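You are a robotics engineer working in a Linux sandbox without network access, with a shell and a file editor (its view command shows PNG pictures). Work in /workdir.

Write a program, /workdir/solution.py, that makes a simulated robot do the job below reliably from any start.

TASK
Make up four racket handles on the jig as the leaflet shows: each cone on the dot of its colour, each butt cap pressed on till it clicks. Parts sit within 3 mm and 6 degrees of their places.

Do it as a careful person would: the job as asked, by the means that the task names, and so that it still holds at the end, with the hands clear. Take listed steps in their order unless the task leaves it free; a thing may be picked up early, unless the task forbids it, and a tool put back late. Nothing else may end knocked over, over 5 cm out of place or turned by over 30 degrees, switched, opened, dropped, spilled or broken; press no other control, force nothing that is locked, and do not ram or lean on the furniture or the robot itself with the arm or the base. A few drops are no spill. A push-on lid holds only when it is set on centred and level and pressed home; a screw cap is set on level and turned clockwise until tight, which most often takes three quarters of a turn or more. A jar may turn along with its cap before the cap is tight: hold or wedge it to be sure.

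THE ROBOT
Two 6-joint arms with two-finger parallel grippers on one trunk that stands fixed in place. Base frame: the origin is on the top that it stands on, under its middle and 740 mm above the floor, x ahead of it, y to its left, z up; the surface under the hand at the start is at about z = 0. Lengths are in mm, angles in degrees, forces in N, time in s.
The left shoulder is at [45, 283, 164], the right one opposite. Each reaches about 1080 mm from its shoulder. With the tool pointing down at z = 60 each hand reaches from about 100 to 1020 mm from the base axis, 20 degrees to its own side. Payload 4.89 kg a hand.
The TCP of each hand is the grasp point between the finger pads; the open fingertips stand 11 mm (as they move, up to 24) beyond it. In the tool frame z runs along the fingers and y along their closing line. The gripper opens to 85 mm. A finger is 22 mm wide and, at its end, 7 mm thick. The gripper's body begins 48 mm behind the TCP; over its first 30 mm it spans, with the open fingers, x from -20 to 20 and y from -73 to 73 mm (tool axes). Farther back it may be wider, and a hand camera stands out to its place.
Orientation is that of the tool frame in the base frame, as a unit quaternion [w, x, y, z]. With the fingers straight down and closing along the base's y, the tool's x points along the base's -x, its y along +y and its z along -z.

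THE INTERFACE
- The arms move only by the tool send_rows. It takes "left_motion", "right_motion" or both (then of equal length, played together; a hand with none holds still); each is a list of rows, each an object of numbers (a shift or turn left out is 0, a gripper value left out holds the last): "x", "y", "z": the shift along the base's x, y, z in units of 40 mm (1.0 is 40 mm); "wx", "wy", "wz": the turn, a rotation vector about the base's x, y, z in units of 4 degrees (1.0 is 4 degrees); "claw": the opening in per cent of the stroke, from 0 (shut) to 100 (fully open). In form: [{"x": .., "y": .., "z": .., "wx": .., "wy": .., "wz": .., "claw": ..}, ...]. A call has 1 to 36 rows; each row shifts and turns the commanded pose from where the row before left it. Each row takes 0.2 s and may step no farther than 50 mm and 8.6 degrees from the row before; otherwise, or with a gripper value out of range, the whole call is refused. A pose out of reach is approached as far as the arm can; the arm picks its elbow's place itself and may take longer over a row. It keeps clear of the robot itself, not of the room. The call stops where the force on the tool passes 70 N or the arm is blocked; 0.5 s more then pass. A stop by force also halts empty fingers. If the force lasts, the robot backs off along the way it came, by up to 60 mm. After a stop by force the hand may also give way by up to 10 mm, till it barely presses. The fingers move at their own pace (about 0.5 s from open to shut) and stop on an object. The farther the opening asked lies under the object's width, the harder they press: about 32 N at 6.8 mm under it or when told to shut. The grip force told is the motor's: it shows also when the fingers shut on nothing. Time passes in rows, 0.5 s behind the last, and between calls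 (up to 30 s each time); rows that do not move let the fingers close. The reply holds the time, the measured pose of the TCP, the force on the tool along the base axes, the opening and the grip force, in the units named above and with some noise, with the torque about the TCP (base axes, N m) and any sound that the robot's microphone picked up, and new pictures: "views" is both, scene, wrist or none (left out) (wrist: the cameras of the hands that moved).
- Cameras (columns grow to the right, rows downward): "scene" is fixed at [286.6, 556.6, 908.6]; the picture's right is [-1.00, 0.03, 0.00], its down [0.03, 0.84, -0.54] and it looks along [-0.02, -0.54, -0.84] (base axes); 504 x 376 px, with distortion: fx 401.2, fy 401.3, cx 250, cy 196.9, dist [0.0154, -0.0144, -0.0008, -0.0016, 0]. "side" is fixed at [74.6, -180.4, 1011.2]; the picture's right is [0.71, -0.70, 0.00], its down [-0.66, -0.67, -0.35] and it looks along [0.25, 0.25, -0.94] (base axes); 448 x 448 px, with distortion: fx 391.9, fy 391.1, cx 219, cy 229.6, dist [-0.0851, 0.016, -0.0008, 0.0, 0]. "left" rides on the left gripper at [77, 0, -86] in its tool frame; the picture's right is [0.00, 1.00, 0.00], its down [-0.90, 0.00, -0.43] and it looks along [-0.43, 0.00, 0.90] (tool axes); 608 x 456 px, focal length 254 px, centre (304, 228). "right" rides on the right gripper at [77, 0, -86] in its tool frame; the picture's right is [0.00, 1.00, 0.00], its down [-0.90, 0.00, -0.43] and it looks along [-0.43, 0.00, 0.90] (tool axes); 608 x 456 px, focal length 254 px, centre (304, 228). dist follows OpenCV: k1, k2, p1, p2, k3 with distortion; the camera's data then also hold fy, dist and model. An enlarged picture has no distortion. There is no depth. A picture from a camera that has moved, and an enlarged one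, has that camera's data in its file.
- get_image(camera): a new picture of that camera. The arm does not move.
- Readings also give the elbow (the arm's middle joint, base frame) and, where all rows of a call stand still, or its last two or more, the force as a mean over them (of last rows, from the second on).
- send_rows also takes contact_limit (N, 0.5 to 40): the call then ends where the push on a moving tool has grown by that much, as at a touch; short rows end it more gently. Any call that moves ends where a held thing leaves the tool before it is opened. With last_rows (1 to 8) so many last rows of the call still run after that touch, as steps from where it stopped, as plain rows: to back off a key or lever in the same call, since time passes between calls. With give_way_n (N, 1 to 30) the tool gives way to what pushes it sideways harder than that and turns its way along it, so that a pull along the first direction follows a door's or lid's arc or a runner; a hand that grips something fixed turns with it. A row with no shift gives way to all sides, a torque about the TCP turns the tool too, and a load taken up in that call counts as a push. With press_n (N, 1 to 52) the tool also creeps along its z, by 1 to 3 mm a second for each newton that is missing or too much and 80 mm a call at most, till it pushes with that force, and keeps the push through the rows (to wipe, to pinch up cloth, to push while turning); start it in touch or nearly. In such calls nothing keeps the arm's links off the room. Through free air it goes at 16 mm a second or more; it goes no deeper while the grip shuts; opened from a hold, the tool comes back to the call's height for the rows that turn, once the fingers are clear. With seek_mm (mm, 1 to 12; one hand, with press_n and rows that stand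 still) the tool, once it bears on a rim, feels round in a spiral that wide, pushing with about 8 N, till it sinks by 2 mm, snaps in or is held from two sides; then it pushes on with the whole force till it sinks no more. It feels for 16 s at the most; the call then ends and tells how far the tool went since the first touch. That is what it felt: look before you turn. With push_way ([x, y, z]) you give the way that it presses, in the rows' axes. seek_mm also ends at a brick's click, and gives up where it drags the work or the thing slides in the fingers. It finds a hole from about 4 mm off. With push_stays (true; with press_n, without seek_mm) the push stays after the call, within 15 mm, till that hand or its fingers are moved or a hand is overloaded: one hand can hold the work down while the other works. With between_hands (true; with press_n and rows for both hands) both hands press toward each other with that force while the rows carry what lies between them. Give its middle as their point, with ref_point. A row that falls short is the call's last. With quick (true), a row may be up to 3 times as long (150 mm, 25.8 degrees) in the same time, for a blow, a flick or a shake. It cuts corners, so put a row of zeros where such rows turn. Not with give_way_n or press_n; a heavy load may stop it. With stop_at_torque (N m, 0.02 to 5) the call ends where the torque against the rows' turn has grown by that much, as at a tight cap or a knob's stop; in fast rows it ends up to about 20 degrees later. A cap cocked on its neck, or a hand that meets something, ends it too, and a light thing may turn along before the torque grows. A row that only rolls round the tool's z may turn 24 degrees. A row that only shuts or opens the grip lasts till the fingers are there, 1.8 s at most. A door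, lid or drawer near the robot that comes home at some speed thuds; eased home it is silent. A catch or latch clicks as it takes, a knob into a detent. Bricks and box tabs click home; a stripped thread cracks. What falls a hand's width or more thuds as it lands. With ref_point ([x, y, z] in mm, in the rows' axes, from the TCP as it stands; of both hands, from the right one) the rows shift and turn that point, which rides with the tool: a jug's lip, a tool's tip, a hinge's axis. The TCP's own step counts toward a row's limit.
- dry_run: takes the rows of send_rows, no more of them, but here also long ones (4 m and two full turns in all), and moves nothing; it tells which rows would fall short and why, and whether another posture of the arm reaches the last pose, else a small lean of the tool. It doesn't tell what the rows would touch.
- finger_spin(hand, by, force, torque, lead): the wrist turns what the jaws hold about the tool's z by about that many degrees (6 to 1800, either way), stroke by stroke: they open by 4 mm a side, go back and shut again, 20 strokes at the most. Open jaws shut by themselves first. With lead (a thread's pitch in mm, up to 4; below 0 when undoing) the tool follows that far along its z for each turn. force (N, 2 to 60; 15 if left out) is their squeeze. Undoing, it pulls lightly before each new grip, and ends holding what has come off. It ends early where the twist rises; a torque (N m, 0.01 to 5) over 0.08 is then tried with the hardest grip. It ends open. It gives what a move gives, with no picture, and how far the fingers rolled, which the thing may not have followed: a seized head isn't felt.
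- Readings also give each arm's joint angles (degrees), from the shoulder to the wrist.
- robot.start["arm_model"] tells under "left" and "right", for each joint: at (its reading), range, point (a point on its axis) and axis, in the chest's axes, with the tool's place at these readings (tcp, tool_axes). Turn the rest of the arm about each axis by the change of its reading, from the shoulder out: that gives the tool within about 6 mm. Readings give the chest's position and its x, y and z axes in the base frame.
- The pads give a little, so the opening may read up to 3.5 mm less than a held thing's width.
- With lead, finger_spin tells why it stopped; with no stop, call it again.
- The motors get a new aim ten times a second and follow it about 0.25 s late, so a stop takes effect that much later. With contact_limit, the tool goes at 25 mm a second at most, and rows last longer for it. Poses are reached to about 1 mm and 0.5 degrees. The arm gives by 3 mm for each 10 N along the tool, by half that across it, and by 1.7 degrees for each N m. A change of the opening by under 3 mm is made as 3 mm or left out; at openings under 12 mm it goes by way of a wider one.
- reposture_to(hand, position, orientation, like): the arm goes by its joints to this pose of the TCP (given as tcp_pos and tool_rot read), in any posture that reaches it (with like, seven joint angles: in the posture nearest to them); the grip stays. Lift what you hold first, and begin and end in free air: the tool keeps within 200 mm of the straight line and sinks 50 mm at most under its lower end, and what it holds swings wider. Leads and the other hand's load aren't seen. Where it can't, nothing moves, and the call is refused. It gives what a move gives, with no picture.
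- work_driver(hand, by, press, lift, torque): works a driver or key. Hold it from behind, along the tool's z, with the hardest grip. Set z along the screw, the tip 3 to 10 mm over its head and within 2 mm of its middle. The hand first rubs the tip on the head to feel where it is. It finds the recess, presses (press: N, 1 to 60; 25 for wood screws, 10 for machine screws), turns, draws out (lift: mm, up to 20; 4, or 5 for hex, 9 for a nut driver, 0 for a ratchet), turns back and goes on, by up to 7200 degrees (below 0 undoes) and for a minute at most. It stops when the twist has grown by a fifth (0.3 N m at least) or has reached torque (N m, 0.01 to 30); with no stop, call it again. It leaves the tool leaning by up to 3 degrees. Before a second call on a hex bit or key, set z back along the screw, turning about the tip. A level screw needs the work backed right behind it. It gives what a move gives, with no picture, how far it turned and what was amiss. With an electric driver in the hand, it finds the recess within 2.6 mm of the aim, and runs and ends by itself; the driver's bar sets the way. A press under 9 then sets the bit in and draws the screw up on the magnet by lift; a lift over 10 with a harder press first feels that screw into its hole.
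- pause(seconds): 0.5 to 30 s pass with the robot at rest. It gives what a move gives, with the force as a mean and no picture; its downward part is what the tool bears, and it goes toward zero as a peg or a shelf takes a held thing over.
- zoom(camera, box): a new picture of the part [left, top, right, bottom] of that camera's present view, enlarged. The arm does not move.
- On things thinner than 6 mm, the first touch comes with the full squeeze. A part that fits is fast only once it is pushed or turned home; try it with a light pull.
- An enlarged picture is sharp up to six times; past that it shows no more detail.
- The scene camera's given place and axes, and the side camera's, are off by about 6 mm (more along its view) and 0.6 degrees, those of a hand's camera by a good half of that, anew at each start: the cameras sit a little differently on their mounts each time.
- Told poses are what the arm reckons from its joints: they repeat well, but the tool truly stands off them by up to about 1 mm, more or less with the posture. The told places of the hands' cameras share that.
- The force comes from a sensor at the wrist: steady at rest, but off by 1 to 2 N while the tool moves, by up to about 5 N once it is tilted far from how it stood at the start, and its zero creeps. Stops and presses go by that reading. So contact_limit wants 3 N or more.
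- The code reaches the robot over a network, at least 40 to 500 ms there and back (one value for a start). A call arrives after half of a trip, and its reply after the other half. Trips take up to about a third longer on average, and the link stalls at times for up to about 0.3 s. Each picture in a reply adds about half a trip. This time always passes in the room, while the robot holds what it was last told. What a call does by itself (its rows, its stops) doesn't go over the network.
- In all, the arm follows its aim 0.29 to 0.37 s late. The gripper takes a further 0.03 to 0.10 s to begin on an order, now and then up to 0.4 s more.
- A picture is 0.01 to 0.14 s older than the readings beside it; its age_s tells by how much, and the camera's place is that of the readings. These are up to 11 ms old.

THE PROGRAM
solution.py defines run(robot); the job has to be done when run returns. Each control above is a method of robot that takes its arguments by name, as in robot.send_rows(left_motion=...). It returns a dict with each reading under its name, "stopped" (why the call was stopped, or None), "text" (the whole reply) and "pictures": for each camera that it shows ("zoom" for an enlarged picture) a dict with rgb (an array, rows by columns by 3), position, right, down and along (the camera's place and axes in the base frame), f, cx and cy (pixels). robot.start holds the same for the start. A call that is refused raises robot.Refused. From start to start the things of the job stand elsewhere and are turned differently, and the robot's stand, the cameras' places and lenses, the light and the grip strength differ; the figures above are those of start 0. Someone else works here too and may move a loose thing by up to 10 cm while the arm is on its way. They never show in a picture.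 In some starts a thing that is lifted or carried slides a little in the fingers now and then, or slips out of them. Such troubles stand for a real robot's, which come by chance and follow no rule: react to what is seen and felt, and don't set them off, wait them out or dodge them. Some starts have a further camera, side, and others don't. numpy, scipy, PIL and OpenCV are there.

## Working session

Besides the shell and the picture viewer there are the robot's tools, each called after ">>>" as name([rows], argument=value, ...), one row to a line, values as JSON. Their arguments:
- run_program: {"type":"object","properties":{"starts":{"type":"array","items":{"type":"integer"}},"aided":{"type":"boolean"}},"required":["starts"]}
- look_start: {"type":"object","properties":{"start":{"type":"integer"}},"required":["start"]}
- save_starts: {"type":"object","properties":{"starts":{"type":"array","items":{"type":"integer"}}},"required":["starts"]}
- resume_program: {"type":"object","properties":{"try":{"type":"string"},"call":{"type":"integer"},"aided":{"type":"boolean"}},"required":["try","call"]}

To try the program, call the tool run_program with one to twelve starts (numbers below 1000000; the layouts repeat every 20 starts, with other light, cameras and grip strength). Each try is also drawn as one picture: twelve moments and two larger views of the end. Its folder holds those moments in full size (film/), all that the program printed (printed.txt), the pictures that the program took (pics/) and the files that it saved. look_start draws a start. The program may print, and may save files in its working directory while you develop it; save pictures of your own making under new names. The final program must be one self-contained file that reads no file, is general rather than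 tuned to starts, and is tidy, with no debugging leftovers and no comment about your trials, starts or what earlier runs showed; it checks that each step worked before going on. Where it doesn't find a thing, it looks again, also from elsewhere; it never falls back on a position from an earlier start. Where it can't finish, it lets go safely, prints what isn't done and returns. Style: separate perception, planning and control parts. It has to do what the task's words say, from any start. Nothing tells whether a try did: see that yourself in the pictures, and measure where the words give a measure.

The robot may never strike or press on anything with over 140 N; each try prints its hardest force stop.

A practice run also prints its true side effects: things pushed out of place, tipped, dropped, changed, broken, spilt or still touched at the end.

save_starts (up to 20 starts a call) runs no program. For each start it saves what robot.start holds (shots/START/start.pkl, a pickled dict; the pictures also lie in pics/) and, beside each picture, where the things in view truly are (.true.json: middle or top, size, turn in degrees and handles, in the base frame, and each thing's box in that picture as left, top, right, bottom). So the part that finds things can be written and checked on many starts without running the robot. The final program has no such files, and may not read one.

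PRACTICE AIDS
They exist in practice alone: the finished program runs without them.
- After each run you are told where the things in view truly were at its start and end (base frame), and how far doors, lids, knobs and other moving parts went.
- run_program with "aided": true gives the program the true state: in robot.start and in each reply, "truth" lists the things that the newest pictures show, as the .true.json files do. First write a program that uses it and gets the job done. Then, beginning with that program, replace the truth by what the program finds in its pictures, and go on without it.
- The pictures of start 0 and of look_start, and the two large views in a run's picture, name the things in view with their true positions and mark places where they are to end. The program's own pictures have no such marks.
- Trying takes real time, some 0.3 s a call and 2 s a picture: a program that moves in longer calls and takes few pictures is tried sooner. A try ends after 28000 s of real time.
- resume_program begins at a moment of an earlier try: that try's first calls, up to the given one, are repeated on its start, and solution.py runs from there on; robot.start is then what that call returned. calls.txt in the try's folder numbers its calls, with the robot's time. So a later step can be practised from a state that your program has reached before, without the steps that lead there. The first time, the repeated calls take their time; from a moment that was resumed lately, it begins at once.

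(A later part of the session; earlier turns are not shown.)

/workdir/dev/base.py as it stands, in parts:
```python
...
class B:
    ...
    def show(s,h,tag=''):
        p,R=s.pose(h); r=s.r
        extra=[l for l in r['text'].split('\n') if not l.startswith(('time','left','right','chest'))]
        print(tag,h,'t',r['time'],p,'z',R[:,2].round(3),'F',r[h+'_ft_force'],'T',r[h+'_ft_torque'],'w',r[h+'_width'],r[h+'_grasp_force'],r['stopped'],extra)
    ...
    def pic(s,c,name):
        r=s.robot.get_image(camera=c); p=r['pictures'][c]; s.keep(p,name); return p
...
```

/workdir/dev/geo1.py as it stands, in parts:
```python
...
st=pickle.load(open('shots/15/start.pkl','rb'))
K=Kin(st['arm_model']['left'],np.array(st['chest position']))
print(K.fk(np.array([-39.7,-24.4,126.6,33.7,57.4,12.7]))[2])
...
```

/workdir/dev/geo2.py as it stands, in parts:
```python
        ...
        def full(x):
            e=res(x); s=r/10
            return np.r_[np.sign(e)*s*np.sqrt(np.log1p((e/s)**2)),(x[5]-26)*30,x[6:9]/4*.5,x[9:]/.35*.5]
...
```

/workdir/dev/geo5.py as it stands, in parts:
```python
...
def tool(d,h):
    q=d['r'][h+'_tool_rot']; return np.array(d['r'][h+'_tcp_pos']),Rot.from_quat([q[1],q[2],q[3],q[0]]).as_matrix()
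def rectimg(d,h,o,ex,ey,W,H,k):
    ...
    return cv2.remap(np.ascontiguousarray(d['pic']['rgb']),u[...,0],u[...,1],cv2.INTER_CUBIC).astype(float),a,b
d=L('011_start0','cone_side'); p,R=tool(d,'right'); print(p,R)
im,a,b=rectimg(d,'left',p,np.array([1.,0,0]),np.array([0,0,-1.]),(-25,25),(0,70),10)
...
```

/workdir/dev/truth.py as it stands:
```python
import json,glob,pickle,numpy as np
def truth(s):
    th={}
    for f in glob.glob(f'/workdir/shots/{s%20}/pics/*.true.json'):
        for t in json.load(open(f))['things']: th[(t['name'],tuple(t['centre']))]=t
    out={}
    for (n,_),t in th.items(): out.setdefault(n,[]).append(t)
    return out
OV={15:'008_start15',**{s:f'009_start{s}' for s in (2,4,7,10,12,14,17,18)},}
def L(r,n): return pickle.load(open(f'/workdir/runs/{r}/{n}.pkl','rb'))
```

View /workdir/v/a.png

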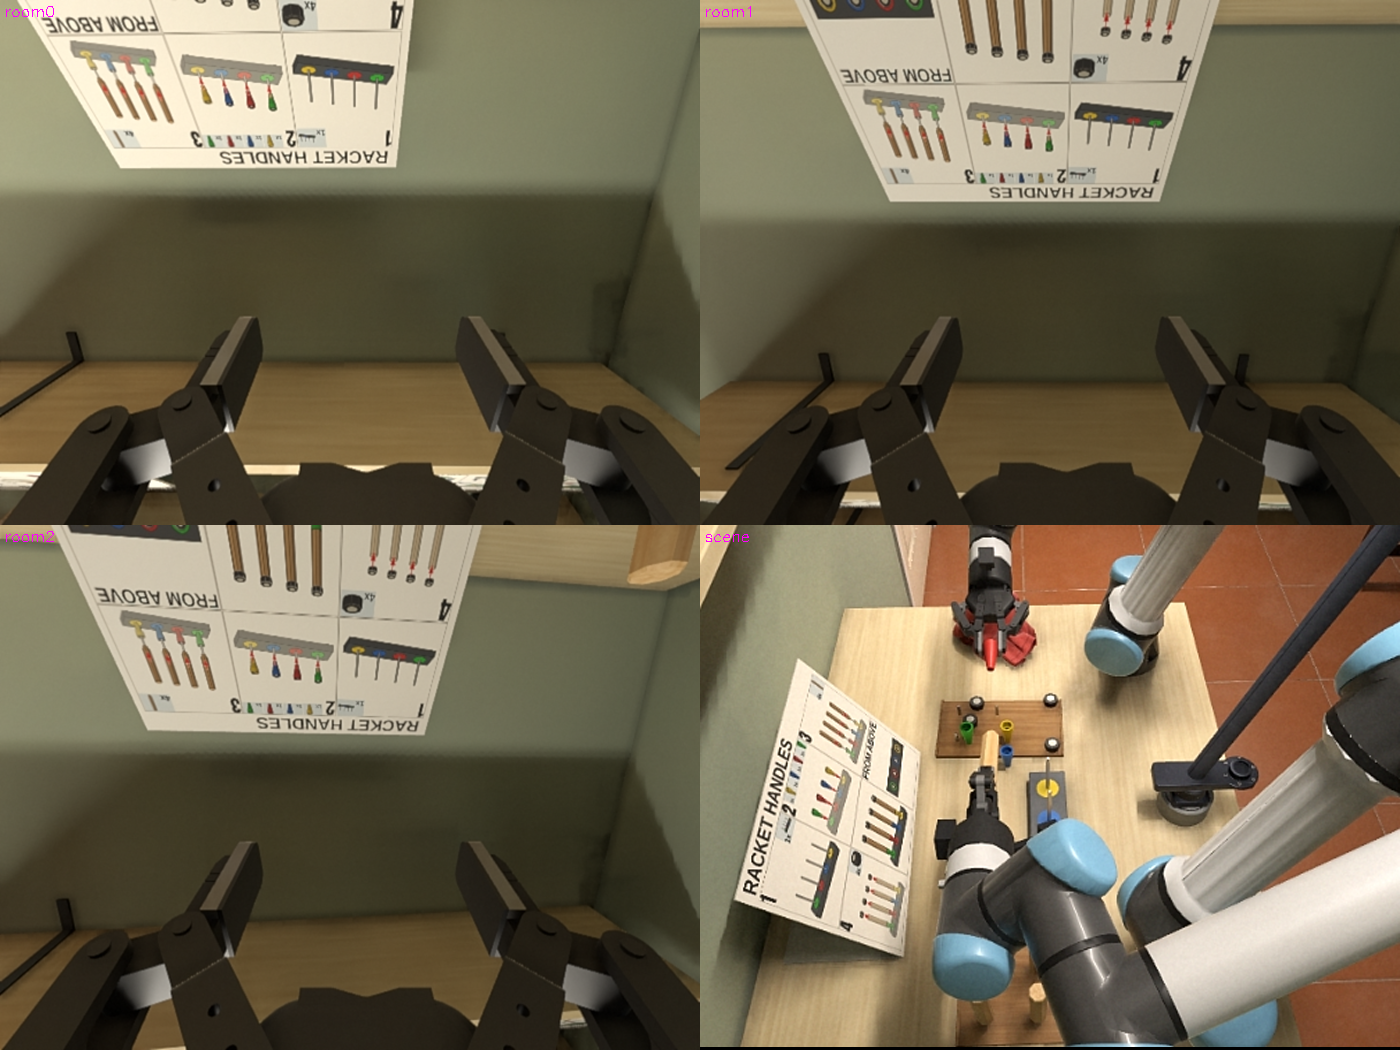

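```bash
mkdir -p /workdir/src && cd /workdir && cat > src/a_model.py <<'E'
"""Makes up four racket handles on the jig: the cones, then the handles, then the butt caps.

Lengths are in mm. A pose is a 4 x 4 matrix in the base frame. The frame of a part lies in the
middle of the end that goes on first, with z along its axis and x and y square to its flats.
"""
from dataclasses import dataclass, field, replace
from functools import lru_cache
from itertools import product

import cv2
import numpy as np
from scipy.ndimage import map_coordinates
from scipy.sparse.csgraph import dijkstra
from scipy.spatial.transform import Rotation

# ======================================================================================
# Model: poses, shapes and what is known of the bench
# ======================================================================================

SIDES = {"right": -1, "left": 1}
COLOURS = ("green", "red", "blue", "yellow")
JIG_TOP, PIN_TOP, BOARD_TOP = 26.0, 121.0, 8.0
STATIONS = (-105.0, -35.0, 35.0, 105.0)
DOT_RADIUS = 21.15
DOWN = np.diag([-1.0, 1.0, -1.0, 1.0])


class Trouble(Exception):
    """A step did not go as planned."""


def shift(x=0.0, y=0.0, z=0.0):
    pose = np.eye(4)
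    pose[:3, 3] = x, y, z
    return pose


def turn(x=0.0, y=0.0, z=0.0):
    """The pose that turns by a rotation vector, given in degrees."""
    pose = np.eye(4)
    pose[:3, :3] = cv2.Rodrigues(np.radians([x, y, z]))[0]
    return pose


def inverse(pose):
    return np.linalg.inv(pose)


def carry(pose, points):
    """Points as one pose, or each of a stack of poses, places them."""
    return points @ np.swapaxes(pose[..., :3, :3], -1, -2) + pose[..., None, :3, 3]


def difference(start, end):
    """The shift and the rotation vector (degrees) that lead from one pose to another."""
    rotation = Rotation.from_matrix(end[:3, :3] @ start[:3, :3].T)
    return end[:3, 3] - start[:3, 3], rotation.as_rotvec(degrees=True)


def length(vectors):
    return np.linalg.norm(vectors, axis=-1)


def lean(axis):
    """Degrees between a direction and straight up."""
    return np.degrees(np.arccos(np.clip(axis[..., 2], -1, 1)))


def heading(pose):
    return np.degrees(np.arctan2(pose[1, 0], pose[0, 0]))


def ring(radius, z, sides=40, x=0.0, y=0.0):
    """Corners of a level polygon; the radius is that of its flats."""
    angles = (np.arange(sides) + 0.5) * 2 * np.pi / sides
    reach = radius / np.cos(np.pi / sides)
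    return np.c_[x + reach * np.cos(angles), y + reach * np.sin(angles), np.full(sides, z)]


class Piece:
    """A convex piece of a shape, bounded by a box or by a cylinder along z."""

    def __init__(self, corners, cylinder):
        self.corners, self.cylinder = corners, cylinder
        self.middle = (corners.max(0) + corners.min(0)) / 2
        self.half = (corners.max(0) - corners.min(0)) / 2
        self.radius = length((corners - self.middle)[:, :2]).max()

    def distance(self, points):
        over = np.abs(points - self.middle)
        if self.cylinder:
            over = np.stack([length(over[..., :2]) - self.radius, over[..., 2] - self.half[2]], -1)
        else:
            over = over - self.half
        return length(np.maximum(over, 0)) + np.minimum(over.max(-1), 0)

    def skin(self, spacing):
        """Points spread over the piece's bounds."""
        counts = np.ceil(2 * self.half / spacing).astype(int) + 1
        if self.cylinder:
            levels = np.linspace(-self.half[2], self.half[2], counts[2])
            return self.middle + np.vstack([ring(0.93 * self.radius, z, 8) for z in levels])
        grid = np.array(list(product(*(np.linspace(-1, 1, n) for n in counts))))
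        return self.middle + grid[np.abs(grid).max(1) == 1] * self.half


def block(xs, ys, zs):
    return Piece(np.array(list(product(xs, ys, zs)), float), cylinder=False)


def lathe(profile, sides=40, x=0.0, y=0.0):
    """A piece made of rings, each given as (z, radius)."""
    return Piece(np.vstack([ring(r, z, sides, x, y) for z, r in profile]), cylinder=True)


def peg(x, y, top):
    return lathe([(0, 4), (top, 4)], 12, x, y)


@dataclass(eq=False)
class Shape:
    name: str
    body: list                                  # the pieces that make its outline
    extras: list = field(default_factory=list)  # pins, pegs and rims
    spots: list = field(default_factory=list)   # rings of another colour on its top
    tone: str = None                            # its colour, if all of its kind share one
    symmetry: int = 180                         # degrees about z that leave it as it was
    tilts: tuple = (0,)                         # the tilts that it can rest at

    def __post_init__(self):
        self.corners = np.vstack([piece.corners for piece in self.body])
        self.size = np.ptp(self.corners, axis=0)
        self.middle = (self.corners.max(0) + self.corners.min(0)) / 2
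        self.pieces = self.body + self.extras
        self.width = self.size[:2].min()


CONE = Shape("cone", [lathe([(0, 6.25), (19.5, 8.6)]),
                      lathe([(19.5, 8.6), (37, 12.6), (49.2, 12.7)])],
             symmetry=15, tilts=(0, 80, 180))
HANDLE = Shape("handle", [lathe([(11.5, 12), (148.5, 12), (150, 10.6)], 8),
                          lathe([(0, 8.75), (11.5, 8.75)])],
               tone="wood", symmetry=45, tilts=(0, 90))
CAP = Shape("butt cap", [lathe([(0, 14.4), (13.7, 14.6), (15, 13.5)], 8)],
            spots=[ring(8, 15.1)], tone="dark", symmetry=45, tilts=(0, 22, 90, 180))
JIG = Shape("jig", [block((-145, 145), (-35, 35), (0, JIG_TOP))],
            extras=[peg(x, 0, PIN_TOP) for x in STATIONS],
            spots=[ring(DOT_RADIUS, JIG_TOP, x=x) for x in STATIONS], tone="grey")
TRAY_PEGS = list(product((8, 88), (-36, 36)))
TRAY = Shape("cone board", [block((-130, 130), (-75, 75), (0, BOARD_TOP))],
             extras=[peg(x, y, 33) for x, y in TRAY_PEGS]
             + [block(xs, (-75, 75), (0, 13)) for xs in ((-130, -125), (125, 130))], tone="brown")
RACK = Shape("handle board", [block((-85, 85), (-75, 75), (0, BOARD_TOP))],
             extras=[peg(x, y, 43) for x, y in product((-40, 40), (-36, 36))], tone="brown")
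LEAFLET = Shape("leaflet", [block((0, 330), (-225, 225), (-150, 0))])
LEAFLET_SLOPE = 54
POST = Shape("post", [block((-75, 85), (-45, 45), (0, 100))])

PARTS = (CONE, HANDLE, CAP)                      # in the order of the leaflet
SEAT = {CONE: JIG_TOP, HANDLE: 64.0, CAP: 203.5}  # height of a part's frame once it is home
MOUTH = {CONE: PIN_TOP, HANDLE: PIN_TOP, CAP: 214.0}  # ... and where it begins to go on


@dataclass(eq=False)
class Thing:
    shape: Shape
    pose: np.ndarray
    colour: str = None
    score: float = 0.0

    @property
    def tone(self):
        return self.colour or self.shape.tone

    @property
    def centre(self):
        return carry(self.pose, self.shape.middle)[0]

    @property
    def tilt(self):
        return lean(self.pose[:3, 2])

    @property
    def label(self):
        return f"{self.colour} {self.shape.name}" if self.colour else self.shape.name

    def distance(self, points):
        local = (points - self.pose[:3, 3]) @ self.pose[:3, :3]
        return np.min([piece.distance(local) for piece in self.shape.pieces], axis=0)

    def variants(self):
        """All poses in which it would look as it does."""
        return np.array([self.pose @ turn(z=angle) for angle in range(0, 360, self.shape.symmetry)])


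def rod(start, end, radius):
    """A cylinder that encloses the capsule between two points."""
    span = length(end - start)
    pose = shift(*start)
    pose[:3, :3] = Rotation.align_vectors([end - start], [[0, 0, 1]])[0].as_matrix()
    return Thing(Shape("rod", [lathe([(-radius, radius), (span + radius, radius)], 12)]), pose)


def fingertip(opening):
    """How far the fingertips stand beyond the TCP."""
    return np.sqrt(57.15 ** 2 - (opening / 2 - 4.9) ** 2) - 32.5


@lru_cache(maxsize=None)
def gripper(opening):
    """The gripper in the tool frame: its body is the fingers' ends, the rest are extras."""
    inner, tip = opening / 2, fingertip(opening)
    ends, rest = [], [block((-20, 20), (-30, 30), (-80, -48)),
                      block((36, 96), (-23, 23), (-120, -76)),
                      block((-54, -26), (-23, 23), (-120, -80))]
    for side in (-1, 1):
        def span(near, far):
            return side * near, side * far
        ends += [block((-11, 11), span(inner, inner + 7.2), (tip - 37.5, tip)),
                 block((-8, 8), span(inner + 7.2, inner + 13.5), (tip - 40, tip - 6.5))]
        rest += [block((-17, 17), span(inner + 2, inner + 24), (tip - 55, tip - 38)),
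                 block((-19, 19), span(inner, min(inner + 40, 74)), (tip - 75, tip - 52)),
                 block((-19, 19), span(28, 62 + inner / 3.5), (-98, tip - 75))]
    return Shape("gripper", ends, rest)


class Bench:
    """What is known of the bench and of how far the job has come."""

    def __init__(self):
        self.low = self.high = None   # corners (x, y) of the free top
        self.clutter = []
        self.jig = None
        self.dots = None              # the colour of each station
        self.boards = []
        self.loose = []
        self.seated = set()           # (shape, station)
        self.clicked = set()          # stations whose cap has clicked

    def seat(self, shape, station):
        """The part as it stands once it is home."""
        pose = self.jig.pose @ shift(STATIONS[station], 0, SEAT[shape])
        return Thing(shape, pose, self.dots[station] if shape is CONE else None)

    def assembly(self):
        return [self.seat(shape, station) for shape in PARTS for station in range(len(STATIONS))
                if (shape, station) in self.seated]

    def things(self):
        jig = [self.jig] + self.assembly() if self.jig else []
        return [Thing(POST, np.eye(4))] + self.clutter + jig + self.boards + self.loose

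    def ground(self, points):
        """The height of what a thing would rest on at these places."""
        height = np.zeros(points.shape[:-1])
        for thing in self.boards + ([self.jig] if self.jig else []):
            local = (points[..., :2] - thing.pose[:2, 3]) @ thing.pose[:2, :2]
            height[(np.abs(local) < thing.shape.size[:2] / 2).all(-1)] = thing.shape.size[2]
        return height
E
cat > src/b_perception.py <<'E'


# ======================================================================================
# Perception: finding the shapes in the pictures of the hand cameras
# ======================================================================================

def ramp(value, zero, one):
    return np.clip((value - zero) / (one - zero), 0, 1)


# How much a pixel is of a tone, from a = log(red / green), b = log(green / blue) and the
# brightness, all three relative to the bench top.
TONES = {
    "top": lambda a, b, light: ramp(np.hypot(a, b / 2), 0.09, 0.05),
    "red": lambda a, b, light: ramp(a - b, 0.25, 0.55) * ramp(a, 0.15, 0.35),
    "green": lambda a, b, light: ramp(np.minimum(-a, b + 0.3), 0.2, 0.45),
    "blue": lambda a, b, light: ramp(np.minimum(-a + 0.1, -b), 0.33, 0.48),
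    "yellow": lambda a, b, light: ramp(b - 1.5 * a, 0.15, 0.4) * ramp(a, -0.3, -0.15),
    "wood": lambda a, b, light: (ramp(a, 0.025, 0.085) * ramp(a, 0.22, 0.15)
                                 * ramp(b, 0, 0.06) * ramp(b, 0.5, 0.35)),
    "brown": lambda a, b, light: ramp(a, 0.08, 0.17) * ramp(a, 0.5, 0.35) * ramp(b, 0, 0.1),
    "grey": lambda a, b, light: ramp(np.hypot(a + 0.11, b + 0.24), 0.22, 0.1),
    "dark": lambda a, b, light: (ramp(light, 0.6, 0.42) * ramp(b + a, 0.1, -0.08)
                                 * ramp(np.hypot(a + 0.08, b + 0.18), 0.55, 0.35)),
    "vivid": lambda a, b, light: ramp(np.hypot(a, b), 0.45, 0.6),
}


def sample(image, pixels):
    """Values of a picture at (column, row) places; zero outside it."""
    places = np.moveaxis(pixels[..., ::-1] - 0.5, -1, 0)
    return map_coordinates(image, places, order=1, cval=0.0)


class Camera:
    """What has been learnt of a hand camera: its colour balance and the error of its mount."""

    def __init__(self):
        self.balance = None
        self.mount = np.eye(4)


class View:
    """A picture with its geometry. The masks are things that hide what lies behind them."""

    def __init__(self, picture, camera, masks=(), whole=None):
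        self.camera, self.masks = camera, list(masks)
        self.f, self.principal = picture["f"], np.array([picture["cx"], picture["cy"]])
        self.told = shift(*picture["position"])
        axes = np.array([picture["right"], picture["down"], picture["along"]])
        self.told[:3, :3] = Rotation.from_matrix(axes.T).as_matrix()
        rgb = cv2.GaussianBlur(picture["rgb"].astype(np.float32), (0, 0), 0.8)
        self.size = np.array(rgb.shape[1::-1])
        if camera.balance is None:
            camera.balance = self.bench_colour(rgb)
        rgb /= camera.balance
        rgb /= self.exposure(rgb, whole)
        self.light = rgb.mean(2)
        logs = np.log(rgb + 0.03)
        self.a, self.b = logs[..., 0] - logs[..., 1], logs[..., 1] - logs[..., 2]
        self.channels = [self.light, 5 * (rgb[..., 0] - rgb[..., 1]), 2 * (rgb[..., 1] - rgb[..., 2])]
        self.tones = {}

    def bench_colour(self, rgb):
        """The commonest colour of the top in front of the robot."""
        pixels = self.project(grid((100, -450), (420, 450), 8).reshape(-1, 3))
        colours = np.stack([sample(rgb[..., c], pixels) for c in range(3)], -1)
        colours = colours[colours.min(1) > 0]
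        hues = np.diff(np.log(colours), axis=1)
        usual = np.median(hues, axis=0)
        for _ in range(5):
            alike = np.abs(hues - usual).max(1) < 0.06
            usual = hues[alike].mean(0)
        return np.median(colours[alike], axis=0).astype(np.float32)

    def exposure(self, rgb, whole):
        """The brightness of the bench top; an enlargement takes it from its whole picture."""
        light = rgb.mean(2)
        if whole is None:
            hues = np.diff(np.log(rgb + 0.03), axis=2)
            return np.percentile(light[np.abs(hues).max(2) < 0.06], 70)
        pixels = grid((4, 4), self.size - 4, 8)[..., :2]
        same = (pixels - self.principal) * whole.f / self.f + whole.principal
        return np.median(sample(light, pixels) / (sample(whole.light, same) + 1e-3))

    @property
    def eye(self):
        return self.told @ self.camera.mount

    def tone(self, name):
        if name not in self.tones:
            self.tones[name] = TONES[name](self.a, self.b, self.light).astype(np.float32)
        return self.tones[name]

    def pixels(self, points):
        """Where points of the camera's own frame show."""
        return points[..., :2] / np.maximum(points[..., 2:], 1) * self.f + self.principal

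    def project(self, points):
        eye = self.eye
        return self.pixels((points - eye[:3, 3]) @ eye[:3, :3])

    def scale(self, point):
        """Pixels to the mm at a point."""
        return self.f / max((point - self.eye[:3, 3]) @ self.eye[:3, 2], 1)

    def open_area(self, others=(), behind=None):
        """One where no mask and none of the other things shows (in front of `behind`, if given)."""
        area = np.ones(self.size[::-1], np.uint8)
        eye = self.eye
        for thing in self.masks + list(others):
            for piece in thing.shape.pieces:
                if behind is not None and thing in others and not self.hides(thing, piece, behind):
                    continue
                corners = carry(inverse(eye) @ thing.pose, piece.corners)
                corners = corners[corners[:, 2] > 10]
                if len(corners) > 2:
                    hull = cv2.convexHull(np.round(self.pixels(corners) - 0.5).astype(np.int32))
                    cv2.fillConvexPoly(area, hull, 0)
        return cv2.erode(area, np.ones((3, 3), np.uint8)).astype(np.float32)

    @staticmethod
    def hides(thing, piece, other):
        """Whether a piece reaches high enough to hide some of another thing from above."""
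        return carry(thing.pose, piece.corners)[:, 2].max() > other.centre[2] + 2


def grid(low, high, step):
    """Points on the plane z = 0, rows along y and columns along x."""
    x, y = np.meshgrid(np.arange(low[0], high[0], step), np.arange(low[1], high[1], step))
    return np.stack([x, y, np.zeros_like(x)], -1).astype(float)


def trace(corners, pixels, count):
    """Points round the convex hull of projected corners, their outward normals, and the hull."""
    order = cv2.convexHull(pixels.astype(np.float32), returnPoints=False)[:, 0]
    corners, pixels = corners[order], pixels[order]
    sides = np.roll(pixels, -1, 0) - pixels
    spans = length(sides) + 1e-9
    normals = sides[:, ::-1] * (1, -1) / spans[:, None]
    normals *= np.sign(np.sum(normals * (pixels - pixels.mean(0))))
    ends = np.cumsum(spans)
    along = (np.arange(count) + 0.5) * ends[-1] / count
    side = np.searchsorted(ends, along)
    share = 1 - (ends[side] - along) / spans[side]
    points = corners[side] + share[:, None] * (np.roll(corners, -1, 0) - corners)[side]
    return points, normals[side], (normals, np.sum(normals * pixels, 1))


def outline(view, shape, placed, count):
    """Edge points of a shape placed in the camera's frame, and normals that lead out of its tone."""
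    def pixels(points):
        return view.pixels(carry(placed, points))

    weights = np.array([piece.half.sum() for piece in shape.body])
    traces = [trace(piece.corners, pixels(piece.corners), int(count * weight / weights.sum()))
              for piece, weight in zip(shape.body, weights)]
    edges = []
    for points, normals, hull in traces:
        outer = np.ones(len(points), bool)
        for _, _, other in traces:
            if other is not hull:
                outer &= (pixels(points) @ other[0].T - other[1]).max(1) > -0.1
        edges.append((points[outer], normals[outer]))
    if placed[:3, 2] @ placed[:3, 3] < -0.3 * length(placed[:3, 3]):
        for spot in shape.spots:
            points, normals, _ = trace(spot, pixels(spot), count // 2)
            edges.append((points, -normals))
    return np.vstack([e[0] for e in edges]), np.vstack([e[1] for e in edges])


def find_edges(view, tone, pixels, normals, reach, depth):
    """For each point the offset along its normal of the edge where the tone ends, and its worth.

    `reach` is how far off the edge is expected, `depth` how far to either side the tone is read.
    """
    step = max(0.5, reach / 6)
    pad = int(np.ceil(depth / step))
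    half = int(np.ceil(2.5 * reach / step)) + pad + 2
    offsets = np.arange(-half, half + 1) * step
    lines = pixels[:, None] + offsets[:, None] * normals[:, None]
    member = sample(view.tone(tone), lines)
    gate = np.clip(member[:, :-2 * pad] - member[:, 2 * pad:], 0, 0.5) * 2
    slope = sum(np.gradient(sample(channel, lines), axis=1) ** 2 for channel in view.channels)
    offsets, slope = offsets[pad:-pad], slope[:, pad:-pad]
    best = (gate * np.sqrt(slope) * np.exp(-0.5 * (offsets / reach) ** 2)).argmax(1)
    weights = slope * np.exp(-0.5 * ((offsets - offsets[best, None]) / max(step, 1.2)) ** 2) + 1e-12
    return weights @ offsets / weights.sum(1), gate[np.arange(len(best)), best]


def adjust(sightings, shape, tone, spread, reach):
    """The parameters that lay a shape's outline on the edges of some pictures.

    A sighting is (view, open area, function from the parameters to the shape's pose in the
    camera's frame). The parameters are expected near zero, within their `spread`.
    """
    spread = np.append(spread, 0.35)   # the last one takes up the blur's swelling of the outline
    values = np.zeros(len(spread))
    for reach_now in np.geomspace(reach, 0.3, 10):
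        normal, pull = np.diag(spread ** -2.0), -values * spread ** -2.0
        for view, area, place in sightings:
            placed = place(values)
            scale = view.f / max(carry(placed, shape.middle)[0, 2], 1)
            points, normals = outline(view, shape, placed, 110)
            pixels = view.pixels(carry(placed, points))
            width = max(reach_now * scale, 1.2)
            offsets, worth = find_edges(view, tone, pixels, normals, width, np.clip(0.7 * scale, 2, 6))
            slopes = np.ones((len(points), len(values)))
            for i, nudge in enumerate(np.eye(len(values))[:-1] * 0.01):
                moved = view.pixels(carry(place(values + nudge), points))
                slopes[:, i] = np.sum((moved - pixels) * normals, 1) / 0.01
            errors = offsets - values[-1]
            weights = worth * sample(area, pixels) / (1 + (2 * errors / width) ** 2) ** 2
            weights *= 12 / len(points) / max(0.35, 0.06 * scale, width / 6) ** 2
            normal += slopes.T @ (weights[:, None] * slopes)
            pull += slopes.T @ (weights * errors)
        values += np.linalg.solve(normal, pull)
    return values[:-1]


def support(view, area, thing):
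    """How well a picture bears a thing out, from 0 to 1, and the share of it that is in sight."""
    placed = inverse(view.eye) @ thing.pose
    points, normals = outline(view, thing.shape, placed, 110)
    pixels = view.pixels(carry(placed, points))
    scale = view.scale(thing.centre)
    depth, slack = np.clip(0.7 * scale, 2, 6), max(1.3, 0.45 * scale)
    offsets, worth = find_edges(view, thing.tone, pixels, normals, 1.5 * slack, depth)
    in_sight = sample(area, pixels) > 0.5
    borne_out = in_sight & (worth > 0.3) & (np.abs(offsets) < slack)
    blended = in_sight & ~borne_out
    for way in (-1, 1):
        blended &= sample(view.tone(thing.tone), pixels + way * depth * normals) > 0.4
    return borne_out.sum() / max(in_sight.sum() - 0.6 * blended.sum(), 25), in_sight.mean()


def fit(view, area, thing, spread, reach, axes=np.eye(4), pivot=None):
    """The thing at the pose near its own that suits a picture best, with that pose's score.

    `spread` tells how far it may shift (mm) along and turn (degrees) about the given axes.
    """
    frame = axes.copy()
    frame[:3, 3] = thing.centre if pivot is None else pivot
    to_camera, own = inverse(view.eye) @ frame, inverse(frame) @ thing.pose

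    def moved(values):
        return shift(*values[:3]) @ turn(*values[3:6]) @ own

    values = adjust([(view, area, lambda v: to_camera @ moved(v))], thing.shape, thing.tone,
                    np.maximum(spread, 0.01), reach)
    fitted = replace(thing, pose=frame @ moved(values))
    fitted.score = support(view, area, fitted)[0]
    return fitted


def attitudes(shape, tilt):
    """The ways in which a shape can rest at a tilt, each on z = 0 with its middle over the origin."""
    if tilt % 180:
        angles = range(0, 360, 45 if tilt < 45 else 10)
    else:
        angles = range(0, shape.symmetry, 15 if shape in PARTS else 3)
    poses = [turn(z=angle) @ turn(y=tilt) @ shift(*-shape.middle) for angle in angles]
    return [shift(z=-carry(pose, shape.corners)[:, 2].min()) @ pose for pose in poses]


def guesses(view, area, sought, tilt, places, band):
    """Rough poses, best first, at which the tone fills the outline and stops outside it."""
    shape, tone = sought.shape, view.tone(sought.tone) * area
    poses = attitudes(shape, tilt)
    centres = places + carry(poses[0], shape.middle)[0]
    pixels = view.project(centres)
    blur = max(int(0.7 * shape.width * view.scale(centres.mean(0))), 1)
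    likely = sample(cv2.blur(tone, (blur, blur)), pixels) > 0.2
    places = places[likely]
    tiles = np.floor(places[:, :2] / max(90, 2 * shape.width)) @ (1, 1000)
    found = []
    for tile in np.unique(tiles):
        group = places[tiles == tile]
        middle = group.mean(0)
        scores = []
        for pose in poses:
            points, normals = outline(view, shape, inverse(view.eye) @ shift(*middle) @ pose, 36)
            pixels = view.project(carry(pose, points) + group[:, None])
            across = normals * max(band * view.scale(middle), 1.5)
            scores.append((sample(tone, pixels - across) - sample(tone, pixels + across)).mean(1))
        found += [replace(sought, pose=shift(*place) @ poses[best], score=score) for place, best, score
                  in zip(group, np.argmax(scores, 0), np.max(scores, 0)) if score > 0.15]
    return sorted(found, key=lambda thing: -thing.score)


def resting_spread(shape, free_height=0.0):
    """How far a thing that rests on the bench may be off a rough pose."""
    tilt = 12 if shape is CAP else 1.5 if shape in PARTS else 0
    return np.array([8, 8, free_height, tilt, tilt, 20])


def search(view, area, sought, low, high, ground, tilts, most):
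    """Up to so many things like the one sought for each tilt, between two corners of the bench."""
    band = np.clip(sought.shape.width / 10, 2.5, 7)
    places = grid(low, high, band).reshape(-1, 3)
    places[:, 2] = ground(places)
    found = []
    for tilt in tilts:
        rough = guesses(view, area, sought, tilt, places, band)
        for _ in range(most):
            if rough:
                found.append(fit(view, area, rough[0], resting_spread(sought.shape), band))
                apart = rough[0].distance(np.array([thing.centre for thing in rough])) > 6
                rough = [thing for thing, keep in zip(rough, apart) if keep]
    return found


def merit(thing):
    """A thing's score, less a little for attitudes that are seldom met."""
    return thing.score - 0.12 * (thing.tilt > 45)


def choose(views, areas, found, most):
    """The best of the things found, judged in all pictures, none of them inside another."""
    for thing in found:
        votes = []
        for view, area in zip(views, areas):
            in_sight = support(view, area, thing)[1]
            if in_sight > 0.4:
                votes.append(fit(view, area, thing, resting_spread(thing.shape), 5).score)
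        thing.score = (2 * thing.score + sum(votes)) / (2 + len(votes))
    chosen = []
    for thing in sorted(found, key=merit, reverse=True):
        if len(chosen) < most and thing.score > 0.4 and all(
                min(other.distance(thing.centre), thing.distance(other.centre)) > 6 for other in chosen):
            chosen.append(thing)
    return chosen


def find_all(views, sought, most, bench, known, ground):
    """Looks all over the bench for things like the one sought; the known ones are passed over."""
    areas = [view.open_area(known) for view in views]
    found, chosen = [], []
    for tilts in (sought.shape.tilts[:1], sought.shape.tilts[1:]):
        if sum(thing.score > 0.7 for thing in chosen) < most:
            for view, area in zip(views, areas):
                more = search(view, area, sought, bench.low, bench.high, ground, tilts, most + 1)
                found += [thing for thing in more if thing.score > 0.4]
            chosen = choose(views, areas, [replace(thing) for thing in found], most)
    return chosen
E
cat > dev/lib.py <<'E'
import sys,glob,pickle,time
sys.path.insert(0,'/workdir/dev')
from truth import *
exec(compile(''.join(open(f).read() for f in sorted(glob.glob('/workdir/src/*.py'))),'/workdir/src_all.py','exec'))
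open('/workdir/src_all.py','w').write(''.join(open(f).read() for f in sorted(glob.glob('/workdir/src/*.py'))))
np.set_printoptions(precision=2,suppress=True,linewidth=170)
def toolpose(r,h):
    q=r[h+'_tool_rot']; T=shift(*r[h+'_tcp_pos']); T[:3,:3]=Rotation.from_quat([q[1],q[2],q[3],q[0]]).as_matrix(); return T
def draw(rgb,view,things,area=None,k=1):
    im=cv2.resize(np.ascontiguousarray(rgb[...,::-1]),None,fx=k,fy=k,interpolation=cv2.INTER_CUBIC)
    if area is not None:
        m=cv2.resize(area,None,fx=k,fy=k)<.5; im[m]=im[m]*.6+(70,0,40)
    for t in things:
        pl=inverse(view.eye)@t.pose; p,n=outline(view,t.shape,pl,70)
        for u in view.pixels(carry(pl,p))*k-.5:
            if np.abs(u).max()<1e4: cv2.circle(im,tuple((u*16).round().astype(int)),12,(255,0,255),-1,cv2.LINE_AA,4)
        u=view.project(t.centre)*k
        if np.abs(u).max()<1e4: cv2.putText(im,f'{t.score:.2f}',tuple(u.astype(int)),0,.4,(255,255,0),1)
    return im
E
cat > dev/p1.py <<'E'
from lib import *
ims=[]
cams={h:Camera() for h in SIDES}
for h in SIDES:
    View(L('006_start0','s'+h[0])['pic'],cams[h])
    d=np.load(f'dev/cal0_{h}.npy'); cams[h].mount=shift(*d[:3])@turn(*-d[3:])
def V(n,h,run='010_start0'):
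    d=L(run,n+'z'); f=L(run,n); T=toolpose(f['r'],h); g=Thing(gripper(round(f['r'][h+'_width'])),T)
    w=View(f['pic'],cams[h],[g]); return View(d['pic'],cams[h],[g],w),w,T,d['pic']['rgb'],f['pic']['rgb']
def hand(n):
    d=L('010_start0',n); return min(SIDES,key=lambda h:length(np.array(d['r'][h+'_tcp_pos'])-d['pic']['position']))
for n,shape,col,dz in [('c0',CONE,'red',57),('h1',HANDLE,None,140),('k0',CAP,None,31)]:
    h=hand(n); v,w,T,rgb,frgb=V(n,h); a=v.open_area()
    for e in ([0,0,0,0],[3,0,0,0],[0,0,4,0],[-2,0,3,5]):
        t=Thing(shape,T@shift(*e[:3])@turn(y=e[3])@shift(z=dz)@DOWN,col); t0=time.time()
        f=fit(v,a,t,[3,.3,4,1,5,1],4,T,T[:3,3]+T[:3,2]*15); H=inverse(T)@f.pose
        print(n,e,H[:3,3],H[:3,2]*57.3,round(f.score,2),round(time.time()-t0,2))
    ims.append(draw(rgb,v,[f],a))
    j=fit(w,w.open_area([f]),Thing(JIG,shift(262,72)@turn(z=-88)),resting_spread(JIG),6); print('jig',j.pose[:3,3],heading(j.pose),j.score)
    ims.append(draw(frgb,w,[j],w.open_area([f])))
for n,shape,col,p in [('c1',CONE,'red',(260,110,26)),('h0',HANDLE,None,(290,309,8)),('h2',HANDLE,None,(260,110,64)),('k0',HANDLE,None,(260,110,64)),('k1',CAP,None,(260,110,203.5))]:
    h=hand(n); v,w,T,rgb,frgb=V(n,h); a=v.open_area()
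    for e in ([0,0,0,0],[3,0,0,10],[0,2,4,-10]):
        t=Thing(shape,shift(*p)@shift(*e[:3])@turn(z=e[3]),col)
        f=fit(v,a,t,[8,8,6,2,2,20],4); print(n,e,f.pose[:3,3],f.pose[:3,2]*57.3,heading(f.pose).round(1),round(f.score,2))
    ims.append(draw(rgb,v,[f],a))
ims.append(ims[0]*0)
cv2.imwrite('v/a.png',np.vstack([np.hstack(ims[i:i+3]) for i in range(0,12,3)]))
E
python dev/p1.py
```

```text
c0 [0, 0, 0, 0] [-0.61 -0.3  57.07] [  0.63  -0.84 -57.29] 0.83 0.03
c0 [3, 0, 0, 0] [-0.49 -0.29 56.81] [  0.78  -0.91 -57.29] 0.85 0.03
c0 [0, 0, 4, 0] [-0.79 -0.31 57.49] [  0.35  -0.71 -57.29] 0.85 0.03
c0 [-2, 0, 3, 5] [-0.89 -0.3  57.72] [  0.19  -0.68 -57.3 ] 0.87 0.02
jig [259.45  73.8   -0.  ] -89.98651198192263 0.806060606060606
h1 [0, 0, 0, 0] [  1.68  -0.58 140.06] [ -0.34   0.32 -57.3 ] 0.96 0.02
h1 [3, 0, 0, 0] [  1.74  -0.59 139.83] [ -0.27   0.31 -57.3 ] 0.98 0.02
h1 [0, 0, 4, 0] [  1.62  -0.57 140.22] [ -0.38   0.32 -57.3 ] 0.96 0.02
h1 [-2, 0, 3, 5] [  1.63  -0.57 140.28] [ -0.42   0.32 -57.3 ] 0.95 0.02
jig [259.73  75.32  -0.  ] -89.72415269570466 0.7888198757763976
k0 [0, 0, 0, 0] [ 1.18 -1.09 30.38] [  1.55   0.87 -57.27] 0.72 0.04
k0 [3, 0, 0, 0] [ 1.13 -1.11 30.59] [  1.32   0.94 -57.28] 0.71 0.03
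k0 [0, 0, 4, 0] [-2.07 -0.62 38.47] [ -3.64   0.67 -57.18] 0.59 0.03
k0 [-2, 0, 3, 5] [-2.77 -0.34 40.27] [ -4.99   0.18 -57.08] 0.56 0.03
jig [259.33  73.66  -0.  ] -89.98806438161303 0.7893139040680025
c1 [0, 0, 0, 0] [257.27 109.56  30.04] [-0.07 -0.11 57.3 ] 0.1 0.6
c1 [3, 0, 0, 10] [257.32 109.54  29.99] [-0.12 -0.08 57.3 ] 9.9 0.59
c1 [0, 2, 4, -10] [257.2  109.53  30.25] [-0.11 -0.08 57.3 ] -9.3 0.6
h0 [0, 0, 0, 0] [290. 309.   8.] [ 0.   0.  57.3] 0.0 0.0
h0 [3, 0, 0, 10] [293. 309.   8.] [ 0.   0.  57.3] 10.0 0.0
h0 [0, 2, 4, -10] [290. 311.  12.] [ 0.   0.  57.3] -10.0 0.0
h2 [0, 0, 0, 0] [259.13 110.13  63.31] [ 0.16  0.04 57.3 ] 0.1 1.0
h2 [3, 0, 0, 10] [258.53 110.7   64.05] [ 0.29  0.03 57.3 ] 12.0 0.84
h2 [0, 2, 4, -10] [259.09 110.13  63.48] [ 0.14  0.04 57.3 ] 0.1 1.0
k0 [0, 0, 0, 0] [258.64 108.82  63.54] [-0.09 -0.01 57.3 ] -0.2 0.82
k0 [3, 0, 0, 10] [258.96 108.9   63.52] [-0.22 -0.04 57.3 ] -0.2 0.82
k0 [0, 2, 4, -10] [258.64 108.82  63.67] [-0.12 -0.01 57.3 ] -0.3 0.82
k1 [0, 0, 0, 0] [259.52 109.36 202.83] [-1.2   0.02 57.29] -0.1 1.0
k1 [3, 0, 0, 10] [259.52 109.36 202.83] [-1.2   0.02 57.29] -0.1 1.0
k1 [0, 2, 4, -10] [259.51 109.37 202.85] [-1.2   0.01 57.29] -0.1 1.0
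```

View /workdir/v/a.png

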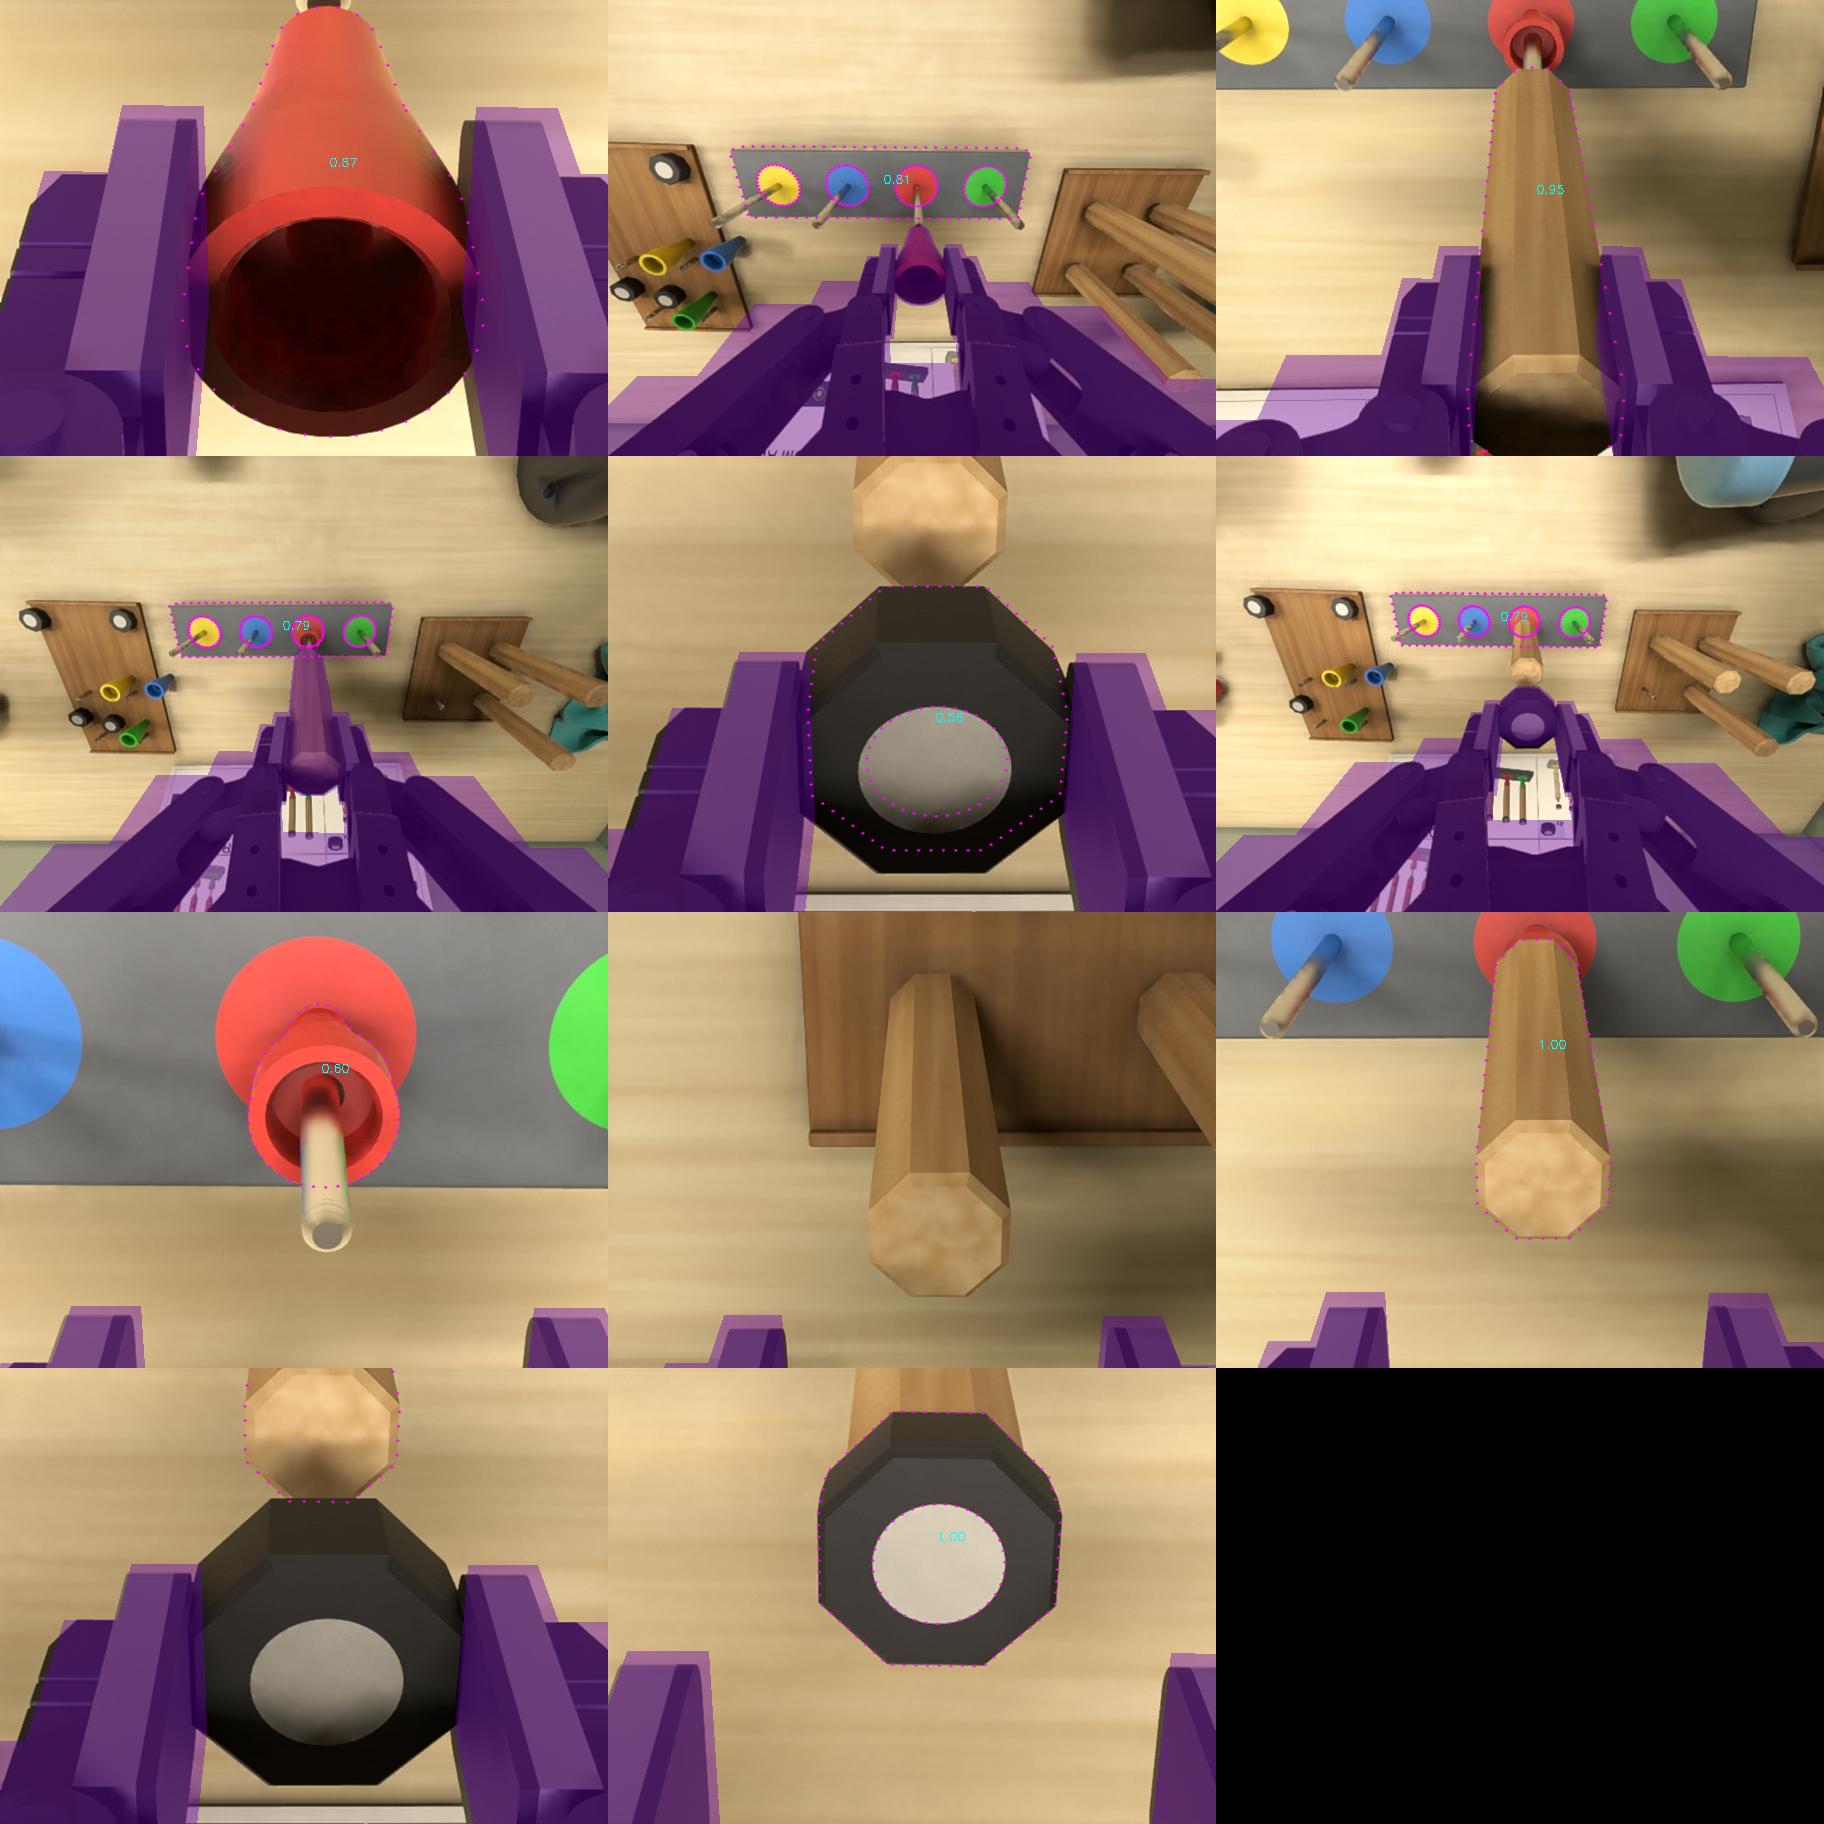

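```bash
cd /workdir && cat > dev/p2.py <<'E'
from lib import *
cams={h:Camera() for h in SIDES}
for h in SIDES:
    View(L('006_start0','s'+h[0])['pic'],cams[h])
    d=np.load(f'dev/cal0_{h}.npy'); cams[h].mount=shift(*d[:3])@turn(*-d[3:])
def rect(pic,v,T,W,H,k):
    a,b=np.meshgrid(np.arange(W[0],W[1],1/k),np.arange(H[0],H[1],1/k))
    u=(v.project(carry(T,np.stack([a,b,0*a],-1).reshape(-1,3)))-.5).reshape(a.shape+(2,)).astype(np.float32)
    im=cv2.remap(np.ascontiguousarray(pic['rgb'][...,::-1]),u[...,0],u[...,1],cv2.INTER_CUBIC)
    for t in range(-300,300,10):
        x=int(round((t-W[0])*k)); y=int(round((t-H[0])*k))
        if 0<=x<im.shape[1]: im[::6,x]=(255,0,255); cv2.putText(im,str(t),(x+1,10),0,.3,(255,0,0))
        if 0<=y<im.shape[0]: im[y,::6]=(255,0,255); cv2.putText(im,str(t),(2,y-2),0,.35,(255,0,0))
    return im
J=shift(259.3,73.85,26)@turn(z=-90)
ims=[]
for run,n in [('011_start0','d18'),('006_start0','jig_right2')]:
    p=L(run,n)['pic']; v=View(p,cams['right']); print(p['position']); ims.append(rect(p,v,J,(-165,165),(-55,55),4))
cv2.imwrite('v/a.png',np.vstack(ims))
E
python dev/p2.py
```

```text
[182.4 108.  200.6]
[288.   25.3 254.5]
```

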